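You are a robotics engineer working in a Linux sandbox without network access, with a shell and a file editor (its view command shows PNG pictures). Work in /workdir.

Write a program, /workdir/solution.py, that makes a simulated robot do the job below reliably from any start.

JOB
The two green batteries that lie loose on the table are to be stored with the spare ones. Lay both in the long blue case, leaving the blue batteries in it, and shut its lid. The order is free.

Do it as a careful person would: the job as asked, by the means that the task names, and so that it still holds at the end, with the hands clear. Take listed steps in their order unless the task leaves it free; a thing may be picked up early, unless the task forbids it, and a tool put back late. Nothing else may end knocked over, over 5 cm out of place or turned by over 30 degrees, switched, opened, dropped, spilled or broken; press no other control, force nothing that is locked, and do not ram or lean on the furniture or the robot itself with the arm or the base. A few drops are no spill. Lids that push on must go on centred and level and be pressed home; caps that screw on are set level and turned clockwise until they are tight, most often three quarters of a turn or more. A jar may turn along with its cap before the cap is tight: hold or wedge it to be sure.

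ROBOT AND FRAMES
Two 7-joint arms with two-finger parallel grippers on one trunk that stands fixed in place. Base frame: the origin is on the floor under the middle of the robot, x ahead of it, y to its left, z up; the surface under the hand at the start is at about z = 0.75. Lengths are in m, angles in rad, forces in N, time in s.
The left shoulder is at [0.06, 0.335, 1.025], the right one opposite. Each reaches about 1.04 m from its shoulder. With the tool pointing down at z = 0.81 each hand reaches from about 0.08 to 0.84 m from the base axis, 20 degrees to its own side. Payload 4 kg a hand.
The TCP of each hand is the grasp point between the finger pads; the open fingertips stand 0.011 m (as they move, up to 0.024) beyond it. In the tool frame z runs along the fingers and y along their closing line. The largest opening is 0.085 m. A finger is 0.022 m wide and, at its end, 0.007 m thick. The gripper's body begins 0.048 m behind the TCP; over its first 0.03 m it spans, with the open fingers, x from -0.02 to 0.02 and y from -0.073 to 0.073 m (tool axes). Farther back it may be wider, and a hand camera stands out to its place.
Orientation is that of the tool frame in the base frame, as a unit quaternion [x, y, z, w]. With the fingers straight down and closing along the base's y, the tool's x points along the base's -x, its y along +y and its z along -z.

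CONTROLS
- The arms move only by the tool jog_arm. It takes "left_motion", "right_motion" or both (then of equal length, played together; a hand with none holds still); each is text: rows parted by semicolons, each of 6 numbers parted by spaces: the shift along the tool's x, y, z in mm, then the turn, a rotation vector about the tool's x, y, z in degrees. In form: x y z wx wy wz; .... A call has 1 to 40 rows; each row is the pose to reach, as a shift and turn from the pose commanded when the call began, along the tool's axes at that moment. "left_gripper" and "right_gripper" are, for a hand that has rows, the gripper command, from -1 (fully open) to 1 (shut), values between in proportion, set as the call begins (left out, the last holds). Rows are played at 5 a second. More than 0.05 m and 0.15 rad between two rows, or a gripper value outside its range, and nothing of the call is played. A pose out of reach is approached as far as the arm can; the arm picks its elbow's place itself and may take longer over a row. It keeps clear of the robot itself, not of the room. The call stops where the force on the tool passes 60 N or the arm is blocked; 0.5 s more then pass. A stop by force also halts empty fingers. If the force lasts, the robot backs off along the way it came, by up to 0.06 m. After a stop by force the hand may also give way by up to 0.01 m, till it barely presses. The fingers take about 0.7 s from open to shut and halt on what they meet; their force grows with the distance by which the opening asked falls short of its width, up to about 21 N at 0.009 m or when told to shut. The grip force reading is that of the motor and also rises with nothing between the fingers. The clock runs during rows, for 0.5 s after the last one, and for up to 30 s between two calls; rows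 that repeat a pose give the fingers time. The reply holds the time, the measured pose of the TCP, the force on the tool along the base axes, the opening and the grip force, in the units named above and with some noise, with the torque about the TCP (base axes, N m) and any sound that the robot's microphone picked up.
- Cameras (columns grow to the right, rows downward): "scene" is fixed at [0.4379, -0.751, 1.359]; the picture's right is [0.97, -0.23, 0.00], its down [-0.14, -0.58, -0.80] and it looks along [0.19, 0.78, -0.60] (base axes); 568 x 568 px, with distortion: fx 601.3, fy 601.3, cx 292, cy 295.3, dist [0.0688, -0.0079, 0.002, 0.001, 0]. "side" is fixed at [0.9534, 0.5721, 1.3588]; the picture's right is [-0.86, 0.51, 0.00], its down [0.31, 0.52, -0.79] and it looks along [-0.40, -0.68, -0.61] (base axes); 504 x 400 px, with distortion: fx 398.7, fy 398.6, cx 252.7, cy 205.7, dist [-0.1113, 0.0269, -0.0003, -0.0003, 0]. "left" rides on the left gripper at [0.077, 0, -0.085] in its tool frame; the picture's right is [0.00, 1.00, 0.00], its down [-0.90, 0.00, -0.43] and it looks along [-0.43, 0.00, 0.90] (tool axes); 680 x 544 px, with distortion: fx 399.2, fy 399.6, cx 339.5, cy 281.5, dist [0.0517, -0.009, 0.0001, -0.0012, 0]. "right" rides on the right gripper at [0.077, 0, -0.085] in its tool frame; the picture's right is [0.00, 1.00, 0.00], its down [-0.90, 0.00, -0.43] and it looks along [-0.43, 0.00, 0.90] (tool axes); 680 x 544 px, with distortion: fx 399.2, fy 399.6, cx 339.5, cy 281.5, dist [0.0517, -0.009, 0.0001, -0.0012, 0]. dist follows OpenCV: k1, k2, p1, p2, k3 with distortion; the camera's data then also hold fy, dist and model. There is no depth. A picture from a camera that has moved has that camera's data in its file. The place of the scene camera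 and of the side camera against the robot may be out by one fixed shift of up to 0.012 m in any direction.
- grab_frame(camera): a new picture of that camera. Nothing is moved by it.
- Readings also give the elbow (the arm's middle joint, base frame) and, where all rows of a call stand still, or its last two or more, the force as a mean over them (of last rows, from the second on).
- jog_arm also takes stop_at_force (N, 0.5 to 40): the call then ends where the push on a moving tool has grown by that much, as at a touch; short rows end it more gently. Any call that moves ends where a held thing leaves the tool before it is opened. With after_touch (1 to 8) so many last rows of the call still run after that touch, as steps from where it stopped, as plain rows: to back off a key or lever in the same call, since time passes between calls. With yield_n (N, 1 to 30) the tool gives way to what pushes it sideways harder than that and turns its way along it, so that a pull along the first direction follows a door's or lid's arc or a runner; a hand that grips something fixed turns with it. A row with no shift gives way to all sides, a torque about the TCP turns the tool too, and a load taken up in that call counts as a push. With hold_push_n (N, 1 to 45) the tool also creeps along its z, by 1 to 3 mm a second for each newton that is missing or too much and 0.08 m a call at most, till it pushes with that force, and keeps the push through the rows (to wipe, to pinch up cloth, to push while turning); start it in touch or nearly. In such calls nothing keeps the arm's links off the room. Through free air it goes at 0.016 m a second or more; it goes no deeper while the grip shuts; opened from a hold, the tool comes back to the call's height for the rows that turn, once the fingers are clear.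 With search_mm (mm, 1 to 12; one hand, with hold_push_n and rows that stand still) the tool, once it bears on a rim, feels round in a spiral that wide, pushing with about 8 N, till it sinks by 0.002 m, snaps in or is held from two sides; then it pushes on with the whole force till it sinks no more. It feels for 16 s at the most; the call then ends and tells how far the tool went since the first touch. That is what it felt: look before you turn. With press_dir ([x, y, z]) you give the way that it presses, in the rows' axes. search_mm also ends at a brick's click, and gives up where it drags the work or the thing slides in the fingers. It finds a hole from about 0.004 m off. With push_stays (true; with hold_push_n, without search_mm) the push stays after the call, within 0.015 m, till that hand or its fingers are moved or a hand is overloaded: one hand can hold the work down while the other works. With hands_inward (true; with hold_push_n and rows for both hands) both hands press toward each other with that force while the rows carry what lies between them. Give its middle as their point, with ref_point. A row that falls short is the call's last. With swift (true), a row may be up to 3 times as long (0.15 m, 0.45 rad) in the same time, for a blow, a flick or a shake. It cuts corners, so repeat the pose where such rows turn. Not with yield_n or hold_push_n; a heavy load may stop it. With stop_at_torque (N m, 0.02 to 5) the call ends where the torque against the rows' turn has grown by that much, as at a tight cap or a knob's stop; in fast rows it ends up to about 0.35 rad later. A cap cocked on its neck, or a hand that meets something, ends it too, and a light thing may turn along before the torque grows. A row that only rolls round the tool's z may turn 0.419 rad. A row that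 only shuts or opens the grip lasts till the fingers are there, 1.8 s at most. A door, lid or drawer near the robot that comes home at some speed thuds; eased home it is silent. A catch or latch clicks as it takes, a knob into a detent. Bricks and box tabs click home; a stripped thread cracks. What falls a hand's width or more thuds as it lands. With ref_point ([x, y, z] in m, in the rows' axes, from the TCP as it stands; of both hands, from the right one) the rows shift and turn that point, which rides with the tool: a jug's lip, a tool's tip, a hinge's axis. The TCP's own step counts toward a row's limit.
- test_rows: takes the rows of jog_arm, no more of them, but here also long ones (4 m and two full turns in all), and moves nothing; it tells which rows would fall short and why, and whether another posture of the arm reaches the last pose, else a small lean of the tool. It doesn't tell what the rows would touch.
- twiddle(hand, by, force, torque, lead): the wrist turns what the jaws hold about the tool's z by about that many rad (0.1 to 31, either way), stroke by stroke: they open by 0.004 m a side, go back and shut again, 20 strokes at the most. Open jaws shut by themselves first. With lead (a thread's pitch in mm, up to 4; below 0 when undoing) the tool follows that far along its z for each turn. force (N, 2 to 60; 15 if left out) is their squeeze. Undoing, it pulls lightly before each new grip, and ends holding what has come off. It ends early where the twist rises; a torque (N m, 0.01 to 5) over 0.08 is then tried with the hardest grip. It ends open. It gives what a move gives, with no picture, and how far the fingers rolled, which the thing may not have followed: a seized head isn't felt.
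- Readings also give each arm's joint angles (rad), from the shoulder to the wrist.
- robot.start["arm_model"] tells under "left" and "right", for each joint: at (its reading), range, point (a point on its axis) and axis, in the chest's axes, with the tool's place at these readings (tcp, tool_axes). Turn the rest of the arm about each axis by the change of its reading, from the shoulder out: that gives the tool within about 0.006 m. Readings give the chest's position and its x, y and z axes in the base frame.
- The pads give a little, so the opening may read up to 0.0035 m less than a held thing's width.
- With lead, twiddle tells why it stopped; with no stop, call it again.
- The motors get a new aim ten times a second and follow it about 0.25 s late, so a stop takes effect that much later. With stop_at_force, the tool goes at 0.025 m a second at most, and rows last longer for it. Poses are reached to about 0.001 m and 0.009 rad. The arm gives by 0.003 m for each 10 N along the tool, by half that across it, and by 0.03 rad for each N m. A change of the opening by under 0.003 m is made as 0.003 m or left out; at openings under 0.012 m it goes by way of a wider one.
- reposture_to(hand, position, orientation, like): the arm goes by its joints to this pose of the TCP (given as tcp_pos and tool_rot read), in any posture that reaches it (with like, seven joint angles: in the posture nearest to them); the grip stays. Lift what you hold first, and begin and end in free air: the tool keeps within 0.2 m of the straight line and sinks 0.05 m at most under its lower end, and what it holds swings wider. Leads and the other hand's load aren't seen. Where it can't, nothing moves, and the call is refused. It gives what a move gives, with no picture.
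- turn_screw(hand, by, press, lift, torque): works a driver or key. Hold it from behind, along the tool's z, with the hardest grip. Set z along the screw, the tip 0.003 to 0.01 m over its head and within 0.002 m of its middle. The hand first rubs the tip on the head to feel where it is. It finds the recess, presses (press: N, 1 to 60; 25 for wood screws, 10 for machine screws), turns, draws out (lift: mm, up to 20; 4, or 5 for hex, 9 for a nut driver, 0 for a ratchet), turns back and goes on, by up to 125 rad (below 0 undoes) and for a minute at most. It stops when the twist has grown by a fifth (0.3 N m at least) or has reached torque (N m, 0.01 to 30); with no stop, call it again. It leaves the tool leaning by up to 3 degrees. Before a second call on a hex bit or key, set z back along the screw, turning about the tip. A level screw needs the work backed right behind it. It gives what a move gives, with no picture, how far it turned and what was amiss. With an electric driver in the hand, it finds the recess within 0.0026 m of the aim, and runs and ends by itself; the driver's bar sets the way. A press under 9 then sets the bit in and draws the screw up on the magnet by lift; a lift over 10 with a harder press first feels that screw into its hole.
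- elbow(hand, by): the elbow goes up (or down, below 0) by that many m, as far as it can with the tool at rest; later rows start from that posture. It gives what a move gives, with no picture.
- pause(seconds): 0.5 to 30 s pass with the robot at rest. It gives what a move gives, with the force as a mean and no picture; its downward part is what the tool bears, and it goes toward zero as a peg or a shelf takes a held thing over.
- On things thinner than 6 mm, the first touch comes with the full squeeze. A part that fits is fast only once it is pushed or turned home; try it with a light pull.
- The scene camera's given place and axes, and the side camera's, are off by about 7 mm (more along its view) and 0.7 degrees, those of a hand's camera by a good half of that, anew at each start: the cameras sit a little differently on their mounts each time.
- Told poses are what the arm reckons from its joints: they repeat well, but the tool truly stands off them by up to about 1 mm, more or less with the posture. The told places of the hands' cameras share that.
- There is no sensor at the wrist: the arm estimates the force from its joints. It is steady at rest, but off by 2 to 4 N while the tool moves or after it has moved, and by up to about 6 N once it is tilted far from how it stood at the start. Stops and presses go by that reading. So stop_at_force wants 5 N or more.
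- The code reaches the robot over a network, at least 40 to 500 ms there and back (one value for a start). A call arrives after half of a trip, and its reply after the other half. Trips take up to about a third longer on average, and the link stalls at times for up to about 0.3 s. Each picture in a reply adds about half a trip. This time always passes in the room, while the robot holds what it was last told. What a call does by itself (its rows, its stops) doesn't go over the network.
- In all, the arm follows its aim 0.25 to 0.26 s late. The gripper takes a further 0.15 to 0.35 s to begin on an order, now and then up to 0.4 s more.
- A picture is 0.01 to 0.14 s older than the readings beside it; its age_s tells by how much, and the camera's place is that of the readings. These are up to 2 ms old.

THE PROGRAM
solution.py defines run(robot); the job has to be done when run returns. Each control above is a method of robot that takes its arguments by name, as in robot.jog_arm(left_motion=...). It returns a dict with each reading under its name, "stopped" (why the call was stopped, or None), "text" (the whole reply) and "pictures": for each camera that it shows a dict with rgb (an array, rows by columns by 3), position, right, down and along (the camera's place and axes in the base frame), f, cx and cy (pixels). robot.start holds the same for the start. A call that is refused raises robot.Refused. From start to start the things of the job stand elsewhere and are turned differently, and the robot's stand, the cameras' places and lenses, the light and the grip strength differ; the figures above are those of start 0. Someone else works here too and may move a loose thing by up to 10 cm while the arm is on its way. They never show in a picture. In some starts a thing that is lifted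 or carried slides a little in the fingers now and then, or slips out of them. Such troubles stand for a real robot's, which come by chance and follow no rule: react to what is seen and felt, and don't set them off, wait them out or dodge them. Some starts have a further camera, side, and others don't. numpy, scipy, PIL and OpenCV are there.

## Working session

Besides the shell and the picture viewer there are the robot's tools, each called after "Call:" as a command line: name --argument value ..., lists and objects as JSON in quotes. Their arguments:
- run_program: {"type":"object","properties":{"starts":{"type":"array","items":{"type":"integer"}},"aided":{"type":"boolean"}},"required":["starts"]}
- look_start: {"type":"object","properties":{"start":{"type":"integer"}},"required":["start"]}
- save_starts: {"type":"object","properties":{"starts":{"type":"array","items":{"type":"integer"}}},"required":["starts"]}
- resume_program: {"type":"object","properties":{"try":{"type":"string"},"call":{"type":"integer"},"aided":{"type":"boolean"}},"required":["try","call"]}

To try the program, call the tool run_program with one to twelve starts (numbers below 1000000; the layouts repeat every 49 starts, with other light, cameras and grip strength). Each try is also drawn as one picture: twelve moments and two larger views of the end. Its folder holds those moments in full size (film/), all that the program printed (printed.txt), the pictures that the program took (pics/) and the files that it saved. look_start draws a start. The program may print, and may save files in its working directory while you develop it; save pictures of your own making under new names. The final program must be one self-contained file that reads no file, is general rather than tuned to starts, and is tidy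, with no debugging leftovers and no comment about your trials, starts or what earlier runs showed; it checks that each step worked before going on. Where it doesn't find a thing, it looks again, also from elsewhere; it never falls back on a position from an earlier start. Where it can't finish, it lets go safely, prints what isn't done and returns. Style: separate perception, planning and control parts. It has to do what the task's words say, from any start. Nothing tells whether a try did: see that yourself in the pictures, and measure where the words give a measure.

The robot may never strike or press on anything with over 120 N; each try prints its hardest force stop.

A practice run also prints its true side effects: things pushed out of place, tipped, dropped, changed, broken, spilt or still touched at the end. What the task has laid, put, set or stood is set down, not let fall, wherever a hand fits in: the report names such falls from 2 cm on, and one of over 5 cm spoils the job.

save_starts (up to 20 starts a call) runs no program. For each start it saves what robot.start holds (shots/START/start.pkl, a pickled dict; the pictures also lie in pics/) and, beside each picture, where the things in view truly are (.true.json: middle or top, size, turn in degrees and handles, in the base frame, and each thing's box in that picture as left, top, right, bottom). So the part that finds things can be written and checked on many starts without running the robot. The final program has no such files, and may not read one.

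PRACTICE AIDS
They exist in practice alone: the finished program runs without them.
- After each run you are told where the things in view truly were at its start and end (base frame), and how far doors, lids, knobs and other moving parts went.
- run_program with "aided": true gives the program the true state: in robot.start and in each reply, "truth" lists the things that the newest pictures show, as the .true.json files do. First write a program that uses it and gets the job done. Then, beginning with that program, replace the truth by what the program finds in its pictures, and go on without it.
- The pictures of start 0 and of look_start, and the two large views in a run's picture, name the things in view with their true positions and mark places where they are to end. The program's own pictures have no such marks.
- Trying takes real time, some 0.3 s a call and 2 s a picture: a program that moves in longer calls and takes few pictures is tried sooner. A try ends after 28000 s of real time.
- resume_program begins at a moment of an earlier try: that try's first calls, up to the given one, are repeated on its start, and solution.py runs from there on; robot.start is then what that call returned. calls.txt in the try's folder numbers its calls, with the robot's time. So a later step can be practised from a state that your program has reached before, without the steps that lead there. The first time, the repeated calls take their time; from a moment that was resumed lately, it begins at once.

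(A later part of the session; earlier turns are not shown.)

```bash
cd /workdir && sed -n '/^STEP/,$p' runs/010_start1074/log.txt | sed -n 11,32p | cut -c1-150; python t_cls.py 010_start1074:2 010_start1074:3 010_start1060:15 010_start1060:8; grep -h "plan_push" -A16 runs/010_start1050/log.txt | head -17 | cut -c1-120 | grep -E "push|jog"
```

```text
 plan_push: left cost 1.6 goal [0.8933 0.0061 0.8309] tilt 43 reach 0.690 (0.0s)
 home_in left cost 1.6 goal [0.8933 0.0061 0.8309] tilt 43 reach 0.690
  #6 t23.2 jog_ l [0.8695, 0.0216, 0.8996] F[1.5, -0.5, 1.9] w0.0 q[0.3, 1.1, 0.0, 0.9, -0.4, 0.5, 0.6]  
  #7 shot 1 left remote[0.678, -0.07, 0.757]y0.0 remote[0.744, 0.304, 0.757]y158.0 blue c[0.842, -0.056, 0.809]y79.9 blue c[0.874, -0.04, 0.76]y117.0
 note_case 0.8746 -0.0412 y116.7 lid 79.4 m0.99
  #8 t24.5 jog_ l [0.8706, 0.0223, 0.9003] F[1.2, -1.3, -1.3] w0.0 q[0.3, 1.1, 0.0, 0.9, -0.4, 0.5, 0.6]  
  #9 t26.0 jog_ l [0.8934, 0.0065, 0.8592] F[1.4, -0.1, -0.2] w0.0 q[0.3, 1.2, 0.0, 0.7, -0.4, 0.6, 0.6]  
  #10 shot 2 left remote[0.678, -0.07, 0.757]y0.0 remote[0.744, 0.304, 0.757]y158.0 blue c[0.842, -0.056, 0.809]y79.9 blue c[0.874, -0.04, 0.76]y117.0
 note_case 0.8741 -0.0407 y116.7 lid 79.4 m0.99
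  #11 t29.2 jog_ l [0.8931, 0.0072, 0.8309] F[2.0, -2.0, 2.5] w0.0 q[0.3, 1.2, 0.0, 0.7, -0.4, 0.5, 0.6]  
  #12 t33.2 jog_ l [0.8462, -0.0168, 0.8479] F[2.4, 0.5, -1.8] w0.0 q[0.4, 1.1, 0.0, 1.0, -0.4, 0.4, 0.6]  
  #13 t34.7 jog_ l [0.8932, 0.0079, 0.8307] F[0.7, 0.5, -0.3] w0.0 q[0.3, 1.2, 0.0, 0.7, -0.4, 0.5, 0.6]  
  #14 t36.5 jog_ l [0.8929, 0.0079, 0.8581] F[1.8, -0.2, 0.8] w0.0 q[0.3, 1.2, 0.0, 0.7, -0.4, 0.6, 0.5]  
  #15 t38.1 jog_ l [0.8698, 0.0228, 0.8994] F[1.0, 1.0, -0.9] w0.0 q[0.3, 1.1, 0.0, 0.9, -0.4, 0.5, 0.6]  
STEP stored 0 loose ['[0.7426 0.3027 0.757 ] y157', '[ 0.6726 -0.0715  0.757 ] y-1'] inspected False carrier None
  #16 t40.4 jog_ l [0.8332, 0.0387, 0.8998] F[0.7, 0.6, -0.5] w0.0851 q[0.1, 1.0, -0.2, 0.9, -0.5, 0.6, 0.6]  
  #17 shot 3 left remote[0.678, -0.07, 0.757]y0.0 remote[0.744, 0.304, 0.757]y158.0 blue c[0.84, -0.057, 0.809]y82.7 blue c[0.874, -0.04, 0.76]y117.0
 note_case 0.8781 -0.0395 y116.6 lid 85.8 m0.95
 find_batteries: ['[ 0.6797 -0.0708  0.757 ] y2 m0.60'] (0.0s)
STEP stored 0 loose ['[ 0.6797 -0.0708  0.757 ] y2', '[0.7426 0.3027 0.757 ] y157'] inspected True carrier None
 plan_transfer: None (1.8s)
 plan_push: left cost 1.3 goal [0.9048 0.0147 0.8361] tilt 52 reach 0.666 (0.0s)
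 plan_push: left cost 0.4 goal [0.7542 0.1531 0.8431] tilt 12 reach 0.666 (0.1s)
  #6 t22.4 jog_ l [0.7489, 0.1557, 0.9006] F[-0.3, -0.4, 0.2] w0.0 q[0.3, 0.9, 0.2, 0.8, -0.2, 1.2, 0.4]  
  #8 t23.3 jog_ l [0.75, 0.1567, 0.8999] F[-0.3, -0.6, 0.2] w0.0 q[0.3, 0.9, 0.2, 0.8, -0.2, 1.2, 0.4]  
  #9 t24.3 jog_ l [0.7556, 0.1539, 0.8709] F[-0.8, 0.1, 0.3] w0.0 q[0.3, 1.0, 0.2, 0.8, -0.2, 1.1, 0.4]  
  #11 t27.2 jog_ l [0.7555, 0.1537, 0.8432] F[-0.1, -0.4, 1.3] w0.0 q[0.3, 1.0, 0.2, 0.9, -0.2, 1.1, 0.4]  
  #12 t29.9 jog_ l [0.7221, 0.1535, 0.8525] F[1.3, -1.4, 0.4] w0.0 q[0.3, 0.9, 0.1, 1.1, -0.2, 1.0, 0.4]  
  #13 t31.1 jog_ l [0.7555, 0.1544, 0.8437] F[-1.5, -1.3, 0.3] w0.0 q[0.3, 1.0, 0.1, 0.9, -0.2, 1.1, 0.4]  
  #14 t32.0 jog_ l [0.7557, 0.1542, 0.8714] F[0.1, -1.9, -2.2] w0.0 q[0.3, 1.0, 0.2, 0.8, -0.2, 1.1, 0.4]  
  #15 t33.0 jog_ l [0.75, 0.1572, 0.9] F[0.2, -1.2, -1.0] w0.0 q[0.3, 0.9, 0.2, 0.8, -0.2, 1.2, 0.4]  
  #16 t34.0 jog_ l [0.7501, 0.1573, 0.9501] F[-0.1, -0.9, -0.9] w0.0 q[0.3, 0.9, 0.2, 0.7, -0.2, 1.3, 0.4]  
```

View /workdir/pics/m.png

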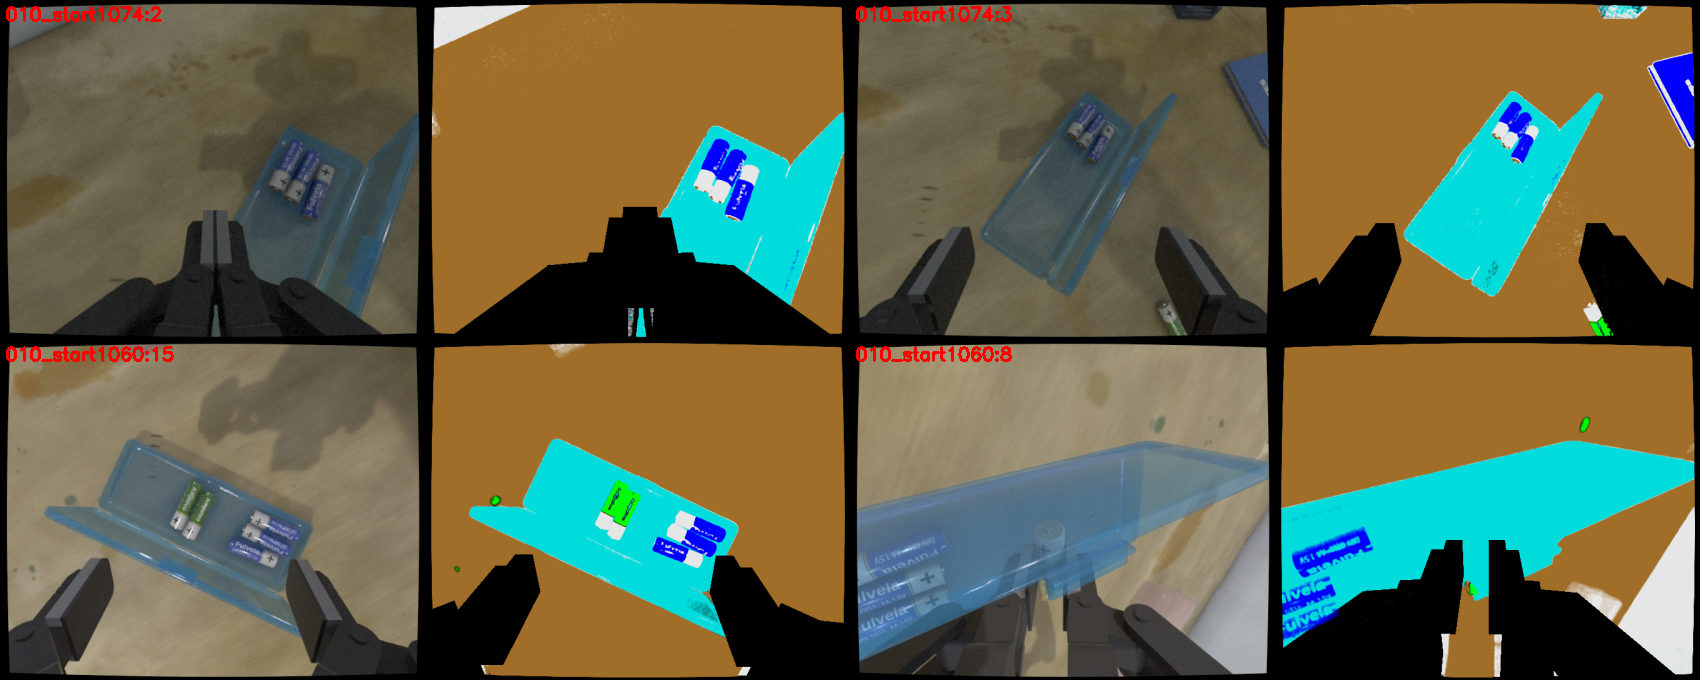

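```bash
cd /workdir && cat build.sh && wc -l dev/*.py && cat dev/p1_geometry.py
```

```text
#!/bin/bash
cd /workdir
cat dev/p1_geometry.py dev/p2_perception.py dev/p3_planning.py dev/p4_control.py dev/p5_job.py > dev/full.py
if [ "$1" = final ]; then cp dev/full.py solution.py; else cat dev/full.py dev/tail.py > solution.py; fi
python -c "import solution" && wc -l solution.py
    42 dev/e1.py
  1349 dev/full.py
    69 dev/lib0.py
   249 dev/p1_geometry.py
   321 dev/p2_perception.py
   380 dev/p3_planning.py
   135 dev/p4_control.py
   264 dev/p5_job.py
   539 dev/perc.py
   907 dev/plan.py
    84 dev/tail.py
  4339 total
"""Store the two loose green batteries in the long blue case and shut its lid.

The file has five parts:
  Geometry    frames, and the shapes of the case, a battery and the gripper
  Perception  colour classes and silhouette fits in the pictures
  Planning    arm kinematics, and the choice of views, grasps, places and the push on the lid
  Control     moves of one hand
  The job     the steps in their order, each checked before the next

Lengths are in m, angles in rad and forces in N.
"""
from dataclasses import dataclass, field, replace
from functools import lru_cache, partial
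from itertools import product

import cv2
import numpy as np
from scipy.ndimage import map_coordinates
from scipy.spatial.transform import Rotation

# ======================================================================================
# Geometry
# ======================================================================================

X, Y, Z = np.eye(3)
DEG = np.pi / 180
TABLE_Z = 0.75

BATTERY_LENGTH = 0.050
BATTERY_RADIUS = 0.007
GREEN_LENGTH = 0.033

CASE_HALF_LENGTH = 0.100
CASE_HALF_WIDTH = 0.037
CASE_HEIGHT = 0.020
CASE_WALL = 0.004
HINGE_Y = 0.0375
LID_THICKNESS = 0.007
LID_UPRIGHT = 80 * DEG

FULL_OPENING = 0.085
FINGER_HALF_WIDTH = 0.011
CAMERA_POSITION = np.array([0.0769, 0.0, -0.0845])
CAMERA_AXES = np.array([[0.0, -0.9028, -0.4301], [1.0, 0.0, 0.0], [0.0, -0.4301, 0.9028]])


def unit(vector):
    return np.asarray(vector, float) / np.linalg.norm(vector)


def heading(yaw):
    return np.array([np.cos(yaw), np.sin(yaw), 0.0])


def turn(axis, angle):
    return cv2.Rodrigues(np.asarray(axis, float) * angle)[0]


def bearing(direction):
    return np.arctan2(direction[1], direction[0])


def rotation_vector(matrix):
    return Rotation.from_matrix(matrix).as_rotvec()


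def axes_from(z, towards_x):
    """Axes as columns, with this z and with x as near as can be to the other direction."""
    z = unit(z)
    x = unit(towards_x - z * (towards_x @ z))
    return np.column_stack([x, np.cross(z, x), z])


@dataclass
class Pose:
    position: np.ndarray
    axes: np.ndarray = field(default_factory=lambda: np.eye(3))

    def __matmul__(self, other):
        return Pose(self.place(other.position), self.axes @ other.axes)

    def inverse(self):
        return Pose(-self.position @ self.axes, self.axes.T)

    def place(self, points):
        return np.asarray(points) @ self.axes.T + self.position

    def local(self, points):
        return (np.asarray(points) - self.position) @ self.axes

    def shifted(self, shift):
        return Pose(self.position + shift, self.axes)

    def at_height(self, z):
        return self.shifted((z - self.position[2]) * Z)

    def towards(self, other, share):
        swing = rotation_vector(self.axes.T @ other.axes)
        return Pose(self.position + share * (other.position - self.position), self.axes @ turn(swing, share))

    def gap(self, other):
        """The distance and the angle between two poses."""
        return (np.linalg.norm(other.position - self.position),
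                np.linalg.norm(rotation_vector(self.axes.T @ other.axes)))


@dataclass
class Box:
    pose: Pose
    half: np.ndarray

    @classmethod
    def spanning(cls, low, high):
        return cls(Pose(np.add(low, high) / 2), np.abs(np.subtract(high, low)) / 2)

    def distance(self, points):
        """The signed distance of each point from the box."""
        excess = np.abs(self.pose.local(points)) - self.half
        x, y, z = excess[..., 0], excess[..., 1], excess[..., 2]
        outside = np.sqrt(np.maximum(x, 0) ** 2 + np.maximum(y, 0) ** 2 + np.maximum(z, 0) ** 2)
        return outside + np.minimum(np.maximum(np.maximum(x, y), z), 0)

    def surface_points(self, spacing=1.0):
        grid = np.array(list(product(*[np.linspace(-1, 1, int(np.ceil(2 * h / spacing)) + 1) for h in self.half])))
        return self.pose.place(grid[np.abs(grid).max(axis=1) == 1] * self.half)

    def carried_by(self, pose):
        return Box(pose @ self.pose, self.half)


def rounded_slab(layers):
    """Points of a convex slab over the case's outline, from pairs of a height and an inset."""
    corner = [(-0.006, 0.0), (-0.0018, -0.0018), (0.0, -0.006)]
    return np.array([(sx * (CASE_HALF_LENGTH - inset + dx), sy * (CASE_HALF_WIDTH - inset + dy), z)
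                     for (z, inset), (dx, dy), sx, sy in product(layers, corner, (1, -1), (1, -1))])


TRAY_SHAPE = rounded_slab([(0.0, 0.002), (0.003, 0.0), (CASE_HEIGHT, 0.0)])
LID_SHAPE = rounded_slab([(0.0, 0.0), (LID_THICKNESS - 0.002, 0.0), (LID_THICKNESS, 0.002)]) - HINGE_Y * Y
RING = np.array([(0.0, np.cos(a), np.sin(a)) for a in np.arange(12) * 30 * DEG])


@dataclass
class Case:
    """The case's frame lies on the table under its middle, with y towards the hinge."""
    x: float
    y: float
    yaw: float
    lid: float = LID_UPRIGHT

    @property
    def frame(self):
        return Pose(np.array([self.x, self.y, TABLE_Z]), turn(Z, self.yaw))

    @property
    def lid_frame(self):
        """On the hinge; the lid lies along -y and its outer face looks along z."""
        return self.frame @ Pose(HINGE_Y * Y + CASE_HEIGHT * Z, turn(X, -self.lid))

    def solids(self):
        return [self.frame.place(TRAY_SHAPE), self.lid_frame.place(LID_SHAPE)]

    def walls(self):
        outer = np.array([CASE_HALF_LENGTH, CASE_HALF_WIDTH, CASE_HEIGHT])
        inner_corners = [(-outer[0], outer[1] - CASE_WALL, 0), (outer[0] - CASE_WALL, -outer[1], 0)]
        return [Box.spanning(np.multiply(corner, flip), outer * flip).carried_by(self.frame)
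                for corner in inner_corners for flip in ((1, 1, 1), (-1, -1, 1))]

    def lid_boxes(self):
        edge = -HINGE_Y - CASE_HALF_WIDTH
        plate = Box.spanning((-CASE_HALF_LENGTH, edge, 0), (CASE_HALF_LENGTH, 0, LID_THICKNESS))
        tab = Box.spanning((-0.016, edge - 0.004, -0.008), (0.016, edge, LID_THICKNESS))
        return [box.carried_by(self.lid_frame) for box in (plate, tab)]

    def covers(self, points, margin=0.0):
        local = np.abs(self.frame.local(points))
        return (local[..., 0] < CASE_HALF_LENGTH + margin) & (local[..., 1] < CASE_HALF_WIDTH + margin)


@dataclass(eq=False)
class Battery:
    """The axis points from the green end to the white one."""
    centre: np.ndarray
    axis: np.ndarray

    @property
    def frame(self):
        side = unit(np.cross(Z if abs(self.axis[2]) < 0.9 else Y, self.axis))
        return Pose(self.centre, np.column_stack([self.axis, side, np.cross(self.axis, side)]))

    def carried_by(self, pose):
        return Battery(pose.place(self.centre), pose.axes @ self.axis)

    def pointing(self, direction):
        """The battery turned end for end, if that brings its axis nearer to the direction."""
        return Battery(self.centre, self.axis * np.copysign(1, self.axis @ direction))

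    def change_from(self, other):
        """The least shift and turn that bring the other battery here, either end first."""
        return self.pointing(other.axis).frame @ other.frame.inverse()

    def stretch(self, start, end, count=2, radius=BATTERY_RADIUS):
        """Rings of surface points between two distances from the green end."""
        stations = np.linspace(start, end, count) - BATTERY_LENGTH / 2
        return self.frame.place((stations[:, None, None] * X + radius * RING).reshape(-1, 3))

    def surface_points(self):
        return self.stretch(0, BATTERY_LENGTH, 7)

    def box(self):
        return Box(self.frame, np.array([BATTERY_LENGTH / 2, BATTERY_RADIUS, BATTERY_RADIUS]))


def fingertip(opening):
    """How far the fingertips stand beyond the TCP; they swing on a parallel linkage."""
    return np.sqrt(0.0575 ** 2 - (opening / 2 - 0.0056) ** 2) - 0.033


def finger_boxes(opening):
    """Both fingers with their links, in the tool frame."""
    inner, tip = opening / 2, fingertip(opening)

    def link(start, end, half_width, half_thickness):
        start, end = np.r_[0.0, start], np.r_[0.0, end]
        half = np.array([half_width, half_thickness, np.linalg.norm(end - start) / 2 + 0.003])
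        return Box(Pose((start + end) / 2, axes_from(end - start, X)), half)

    heel = (inner + 0.028, tip - 0.046)
    knuckle = (0.058 + 0.22 * inner, -0.064 - 0.56 * inner)
    finger = [Box.spanning((-FINGER_HALF_WIDTH, inner, tip - 0.038), (FINGER_HALF_WIDTH, inner + 0.008, tip)),
              Box.spanning((-0.009, inner + 0.008, tip - 0.038), (0.009, inner + 0.0145, tip - 0.006)),
              link((inner + 0.012, tip - 0.044), heel, 0.0135, 0.006),
              link(heel, knuckle, 0.0135, 0.006),
              link((inner + 0.011, tip - 0.044), (0.013, -0.080), 0.0195, 0.006)]
    return finger + [box.carried_by(Pose(np.zeros(3), turn(Z, np.pi))) for box in finger]


@lru_cache(maxsize=None)
def gripper_points(opening):
    """Points on the surface of the gripper, its camera and the wrist, in the tool frame."""
    body = [Box.spanning((-0.020, -0.025, -0.080), (0.020, 0.025, -0.048)),
            Box.spanning((-0.022, -0.043, -0.100), (0.022, 0.043, -0.070)),
            Box.spanning((-0.057, -0.020, -0.122), (-0.028, 0.020, -0.080)),
            Box.spanning((0.038, -0.008, -0.128), (0.062, 0.008, -0.100)),
            Box.spanning((0.060, -0.020, -0.122), (0.108, 0.020, -0.074)),
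            Box.spanning((0.038, -0.046, -0.180), (0.085, 0.046, -0.128))]
    wrist = [0.042 * np.roll(RING, -1, axis=1) + z * Z for z in np.arange(-0.095, -0.23, -0.015)]
    return np.vstack([box.surface_points(0.008) for box in finger_boxes(opening)]
                     + [box.surface_points(0.012) for box in body] + wrist)
```

```bash
cd /workdir && cat dev/p2_perception.py
```

```text
# ======================================================================================
# Perception
# ======================================================================================

def ramp(value, low, high):
    return np.clip((value - low) / (high - low), 0, 1)


def climb(score, start, steps, halvings):
    """Maximise a score by a pattern search whose steps are halved that many times."""
    best = np.array(start, float)
    best_score = score(best)
    moves = np.vstack([np.diag(steps), -np.diag(steps)])
    for _ in range(halvings + 1):
        for _ in range(40):
            origin = best
            for move in moves:
                trial = score(best + move)
                if trial > best_score:
                    best, best_score = best + move, trial
            if best is origin:
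                break
            trial = score(2 * best - origin)
            if trial > best_score:
                best, best_score = 2 * best - origin, trial
        moves = moves / 2
    return best, best_score


class View:
    """An undistorted picture with its camera, and each pixel's share in each colour class."""

    def __init__(self, picture, mount_error=None):
        self.camera = Pose(np.array(picture["position"]),
                           np.column_stack([picture["right"], picture["down"], picture["along"]]))
        if mount_error is not None:
            self.camera = self.camera @ mount_error
        self.lens = np.array([[picture["f"], 0, picture["cx"]],
                              [0, picture.get("fy", picture["f"]), picture["cy"]], [0, 0, 1]])
        distortion = np.array(picture.get("dist", np.zeros(5)), float)
        self.rgb = cv2.undistort(np.ascontiguousarray(picture["rgb"]), self.lens, distortion).astype(np.float32)
        self.shape = self.rgb.shape[:2]
        self._classify()

    def _classify(self):
        """Colours are taken relative to the table's wood, which removes the light's cast."""
        smooth = cv2.GaussianBlur(self.rgb, (0, 0), 0.8)
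        logs = np.log(smooth + 4)
        red, blue = logs[..., 0] - logs[..., 1], logs[..., 2] - logs[..., 1]
        woody = (red - blue > 0.22) & (smooth.sum(axis=2) > 60)
        if woody.any():
            red, blue = red - np.median(red[woody]), blue - np.median(blue[woody])
        tint = -(red + 0.3 * blue)
        lit = ramp(smooth.max(axis=2), 10, 22)
        cool, tinted = ramp(blue, 0.10, 0.22), ramp(tint, 0.06, 0.15)
        self.green = lit * ramp(tint - np.maximum(blue, 0), 0.08, 0.20)
        self.blue = lit * ramp(blue + 0.5 * red, 0.36, 0.46) * ramp(blue, 0.5, 0.6)
        self.wood = lit * (1 - cool) * (1 - tinted)
        self.cyan = lit * cool * tinted * (1 - self.green) * (1 - self.blue)
        self.pale = lit * cool * (1 - tinted) * (1 - self.blue)

    def project(self, points):
        rays = self.camera.local(points) @ self.lens.T
        return rays[..., :2] / np.maximum(rays[..., 2:], 0.01)

    def onto_level(self, pixels, z):
        """Where the rays through these pixels meet the level z."""
        pixels = np.asarray(pixels, float)
        rays = np.column_stack([pixels, np.ones(len(pixels))]) @ np.linalg.inv(self.lens).T @ self.camera.axes.T
        return self.camera.position + rays * (z - self.camera.position[2]) / np.minimum(rays[:, 2:], -0.02)

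    def sample(self, image, points):
        return map_coordinates(image, np.moveaxis(self.project(points), -1, 0)[::-1], order=1)

    def silhouette(self, solids):
        """The pixels that these convex solids cover, as a window of the picture and a mask in it."""
        outlines = [self.project(solid) for solid in solids]
        corners = np.vstack(outlines)
        low = np.clip(corners.min(axis=0), 0, np.subtract(self.shape[::-1], 1)).astype(int)
        high = np.clip(corners.max(axis=0) + 2, low + 1, self.shape[::-1]).astype(int)
        mask = np.zeros((high - low)[::-1], np.uint8)
        for outline in outlines:
            hull = cv2.convexHull(np.round((outline - low) * 16).astype(np.int32))
            cv2.fillConvexPoly(mask, hull, 1, shift=4)
        return (slice(low[1], high[1]), slice(low[0], high[0])), mask

    def disregard(self, solids):
        """Grey things, such as the fingers, take on the colours of the table and the floor: leave them out."""
        window, mask = self.silhouette(solids)
        for image in (self.wood, self.cyan, self.pale):
            image[window] *= 1 - mask

    def total(self, image, solids):
        window, mask = self.silhouette(solids)
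        return cv2.mean(image[window], mask)[0] * cv2.countNonZero(mask)

    def area(self, solid):
        return max(cv2.contourArea(cv2.convexHull(self.project(solid).astype(np.float32))), 1.0)

    def blobs(self, image, z, smallest, largest):
        """Each patch of a class whose area at level z is in this range, as points at that level."""
        count, labels, stats, centres = cv2.connectedComponentsWithStats((image > 0.5).astype(np.uint8))
        for label in range(1, count):
            middle, right, below = self.onto_level(centres[label] + [(0, 0), (1, 0), (0, 1)], z)
            area = stats[label, cv2.CC_STAT_AREA] * abs(np.cross(right - middle, below - middle)[2])
            if stats[label, cv2.CC_STAT_AREA] >= 8 and smallest < area < largest and in_workspace(middle):
                yield self.onto_level(np.argwhere(labels == label)[:, ::-1], z)


def in_workspace(point):
    return 0.25 < point[0] < 1.15 and abs(point[1]) < 0.65


def find_mount_error(picture):
    """How a hand's camera sits off its told place, from the outline of the open fingertips."""
    view = View(picture)
    near, far, inner, outer, tip = 0.0089, -0.0106, 0.0426, 0.0509, 0.01145
    edges = np.array([[(near, outer, tip - 0.0055), (near, outer, tip - 0.0007)],
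                      [(near, outer - 0.0007, tip), (near, inner + 0.0009, tip)],
                      [(near - 0.003, inner, tip), (far + 0.004, inner, tip)],
                      [(far, inner, tip - 0.004), (far, inner, tip - 0.020)]])
    edges = np.vstack([edges, edges[:, ::-1] * (1, -1, 1)])
    vividness = 2 * view.rgb.max(axis=2) - view.rgb.min(axis=2)

    def error_pose(values):
        return Pose(values[:3], turn(Z, values[3]))

    def contrast(values, image, reach):
        view.camera = Pose(CAMERA_POSITION, CAMERA_AXES) @ error_pose(values)
        start, end = view.project(edges[:, 0]), view.project(edges[:, 1])
        along = (end - start) / np.linalg.norm(end - start, axis=1, keepdims=True)
        across = reach * along[:, ::-1] * (-1, 1)
        pixels = np.linspace(start, end, 12)
        outside, inside = (map_coordinates(image, (pixels + side * across).T[::-1], order=1) for side in (1, -1))
        return np.tanh(np.maximum(outside - inside, 0) / 60).mean()

    found = np.zeros(4)
    for reach in (10, 4, 1.5):
        image = cv2.GaussianBlur(vividness, (0, 0), reach / 2)
        steps = reach * np.array([0.0003, 0.0003, 0.0005, 0.002 if reach < 10 else 0])
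        found, quality = climb(lambda values: contrast(values, image, reach), found, steps, 3)
    return error_pose(found), quality


def case_evidence(view):
    return view.cyan + 0.3 * view.blue - view.wood - 0.15 * view.pale


def case_match(view, case):
    """How well the case's silhouette agrees with the cyan in a picture, from 0 to 1."""
    window, mask = view.silhouette(case.solids())
    inside = np.zeros(view.shape, bool)
    inside[window] = mask > 0
    _, labels = cv2.connectedComponents((view.cyan > 0.5).astype(np.uint8))
    touched = np.isin(labels, labels[inside & (labels > 0)])
    agreed = view.cyan[inside].sum()
    disputed = view.wood[inside].sum() + view.cyan[touched & ~inside].sum()
    least = min(0.35 * view.area(case.solids()[0]), 0.05 * inside.size)
    return agreed / (max(agreed, least) + disputed)


def fit_case(views, guess, step=0.004, halvings=4, free_lid=False):
    """The case near the guess that explains these pictures best, and its score."""
    middle = guess.frame.position
    evidence = [(view, case_evidence(view), np.sum((view.camera.position - middle) ** 2) / view.lens[0, 0] ** 2)
                for view in views]

    def score(values):
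        solids = replace(guess, **dict(zip(("x", "y", "yaw", "lid"), values))).solids()
        return sum(weight * view.total(image, solids) for view, image, weight in evidence)

    count = 4 if free_lid else 3
    start, steps = (guess.x, guess.y, guess.yaw, guess.lid), (step, step, 12 * step, 20 * step)
    values, best = climb(score, start[:count], steps[:count], halvings)
    return replace(guess, **dict(zip(("x", "y", "yaw", "lid"), values))), best


def find_case(views, lid=LID_UPRIGHT):
    """Search the pictures for the case; None if nothing there has its shape."""
    seeds = []
    for view in views:
        for patch in view.blobs(view.cyan, TABLE_Z + 0.03, 0.004, 0.07):
            middle = patch.mean(axis=0)
            if all(np.linalg.norm(middle - seed) > 0.07 for seed in seeds):
                seeds.append(middle)
    rough = [fit_case(views, Case(x, y, yaw, lid), 0.016, 1)
             for (x, y, _), yaw in product(seeds, np.arange(12) * 30 * DEG)]
    rough.sort(key=lambda fit: -fit[1])
    fine = sorted((fit_case(views, case, 0.004, 2) for case, _ in rough[:8]), key=lambda fit: -fit[1])
    for case, _ in fine:
        if max(case_match(view, fit_case([view], case, 0.004, 1)[0]) for view in views) > 0.88:
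            return case
    return None


def track_case(view, before, free_lid):
    """The case in a close picture, at or near the place where it stood before; None if it isn't there."""
    case, _ = fit_case([view], before, 0.002, 3, free_lid)
    unmoved = case.frame.gap(before.frame)[0] < 0.004
    return case if case_match(view, case) > (0.7 if unmoved else 0.88) else find_case([view], before.lid)


def find_spares(view, case):
    """Boxes, in the case's frame, round the blue batteries that lie in the tray."""
    corner = np.array([CASE_WALL - CASE_HALF_LENGTH, CASE_WALL - CASE_HALF_WIDTH])
    spots = corner + 0.001 * np.moveaxis(np.indices(np.round(-2000 * corner).astype(int)), 0, -1)
    cells = case.frame.place(np.dstack([spots, np.full(spots.shape[:2], CASE_WALL + BATTERY_RADIUS)]))
    blue, pale = (np.uint8(view.sample(image, cells) > 0.5) for image in (view.blue, view.pale))
    blue = cv2.morphologyEx(blue, cv2.MORPH_OPEN, np.ones((2, 2)))
    joined = cv2.morphologyEx(blue | pale & cv2.dilate(blue, np.ones((39, 39))), cv2.MORPH_CLOSE, np.ones((5, 5)))
    count, labels = cv2.connectedComponents(joined)
    patches = [spots[labels == label] for label in range(1, count) if blue[labels == label].sum() > 120]
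    return [Box.spanning(np.r_[patch.min(axis=0) - 0.002, CASE_WALL],
                         np.r_[patch.max(axis=0) + 0.002, CASE_WALL + 2 * BATTERY_RADIUS]) for patch in patches]


class BatteryEvidence:
    """What a picture tells of green batteries near a point, with their lettering and gloss filled in."""

    def __init__(self, view, point):
        pixels = 0.003 * view.lens[0, 0] / np.linalg.norm(point - view.camera.position)
        disc = cv2.getStructuringElement(cv2.MORPH_ELLIPSE, (2 * int(np.clip(pixels, 1, 15)) + 1,) * 2)
        self.view = view
        self.green = cv2.morphologyEx(view.green, cv2.MORPH_CLOSE, disc)
        self.body = self.green - (1 - self.green) * (view.wood + 0.5 * (view.cyan + view.pale + view.blue))
        self.cap = 0.5 * (view.pale - view.wood - 0.3 * view.cyan) - self.green

    def _over_side(self, image, battery, start, end):
        """The sum of an image over a stretch of the battery's side, without the end that faces the camera."""
        facing = end if battery.axis @ (self.view.camera.position - battery.centre) > 0 else start
        return (self.view.total(image, [battery.stretch(start, end)])
                - self.view.total(image, [battery.stretch(facing, facing)]))

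    def score(self, battery):
        return (self._over_side(self.body, battery, 0, GREEN_LENGTH)
                + self._over_side(self.cap, battery, GREEN_LENGTH, BATTERY_LENGTH - 0.001))

    def match(self, battery):
        """How far the picture shows a green cylinder with a white cap there, from 0 to 1."""
        view = self.view
        body = battery.stretch(0.004, GREEN_LENGTH - 0.004, radius=0.0055)
        cap = battery.stretch(GREEN_LENGTH + 0.006, BATTERY_LENGTH - 0.004, radius=0.005)
        halo = battery.stretch(-0.012, BATTERY_LENGTH + 0.012, radius=0.018)
        filled = view.total(self.green, [body]) / view.area(body)
        whole = view.total(self.green, [battery.stretch(-0.002, GREEN_LENGTH + 0.002, radius=0.009)])
        alone = whole / max(view.total(self.green, [halo]), 1.0)
        capped = view.total(view.pale + view.cyan, [cap]) / view.area(cap)
        return min(filled, 1.0) * ramp(alone, 0.3, 0.65) * (0.3 + 0.7 * ramp(capped, 0.1, 0.5))


def find_batteries(view, case):
    """The green batteries that lie in view, on the table or in the case, each with its match."""
    joined = cv2.morphologyEx(view.green, cv2.MORPH_CLOSE, np.ones((3, 3)))
    found = []
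    for patch in view.blobs(joined, TABLE_Z + BATTERY_RADIUS, 0.00012, 0.0016):
        middle = patch.mean(axis=0)
        evidence = BatteryEvidence(view, middle)
        level = TABLE_Z + BATTERY_RADIUS + (CASE_WALL if case is not None and case.covers(middle) else 0)
        along = np.linalg.svd(patch - middle, full_matrices=False)[2][0]

        def lying(values):
            axis = heading(values[2])
            return Battery(np.r_[values[:2], level] + axis * (BATTERY_LENGTH - GREEN_LENGTH) / 2, axis)

        fits = [climb(lambda values: evidence.score(lying(values)), (*middle[:2], bearing(along) + flip),
                      (0.003, 0.003, 0.2), 4) for flip in (0, np.pi)]
        battery = lying(max(fits, key=lambda fit: fit[1])[0])
        found.append((battery, evidence.match(battery)))
    return distinct([pair for pair in found if pair[1] > 0.35], 0.01)


def lies_in_the_open(view, battery):
    """Whether the table or the case, rather than some other thing, shows all round a battery."""
    around = battery.centre + 0.035 * np.roll(RING, -1, axis=1)
    return view.sample(view.wood + view.cyan, around).mean() > 0.4


def find_held(view, tool, expected):
    """The battery between the fingers, in the tool frame, as it may have slid from where it is expected."""
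    evidence = BatteryEvidence(view, tool.place(expected.centre))
    area = view.area(expected.carried_by(tool).stretch(0, GREEN_LENGTH))

    def slid(values):
        return Battery(expected.centre + values[0] * X + values[1] * Z, turn(Y, values[2]) @ expected.axis)

    def score(values):
        return evidence.score(slid(values).carried_by(tool)) / area - 0.03 * np.sum(np.abs(values) / (0.004, 0.004, 0.15))

    held = slid(climb(score, np.zeros(3), (0.004, 0.004, 0.15), 4)[0])
    return held, evidence.match(held.carried_by(tool))


def distinct(matches, spacing):
    """Of batteries nearer to each other than the spacing, keep the best match."""
    kept = []
    for battery, match in sorted(matches, key=lambda pair: -pair[1]):
        if all(np.linalg.norm(battery.centre - other.centre) > spacing for other, _ in kept):
            kept.append((battery, match))
    return kept


class TableMap:
    """Where pictures have shown the bare table, on a grid."""
    CORNER, CELL, SHAPE = np.array([0.1, -0.8]), 0.005, (240, 320)

    def __init__(self):
        spots = self.CORNER + self.CELL * np.moveaxis(np.indices(self.SHAPE), 0, -1)
        self.cells = np.dstack([spots, np.full(self.SHAPE, TABLE_Z)])
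        self.bare = np.zeros(self.SHAPE, np.uint8)
        self.distances = np.zeros(self.SHAPE)

    def add(self, view):
        self.bare |= view.sample(view.wood, self.cells) > 0.5
        speckless = cv2.morphologyEx(self.bare, cv2.MORPH_CLOSE, np.ones((3, 3)))
        self.distances = self.CELL * cv2.distanceTransform(speckless, cv2.DIST_L2, 3)

    def room(self, points):
        """How far the bare table reaches all round each point."""
        return map_coordinates(self.distances, ((points[:, :2] - self.CORNER) / self.CELL).T, order=0)
```

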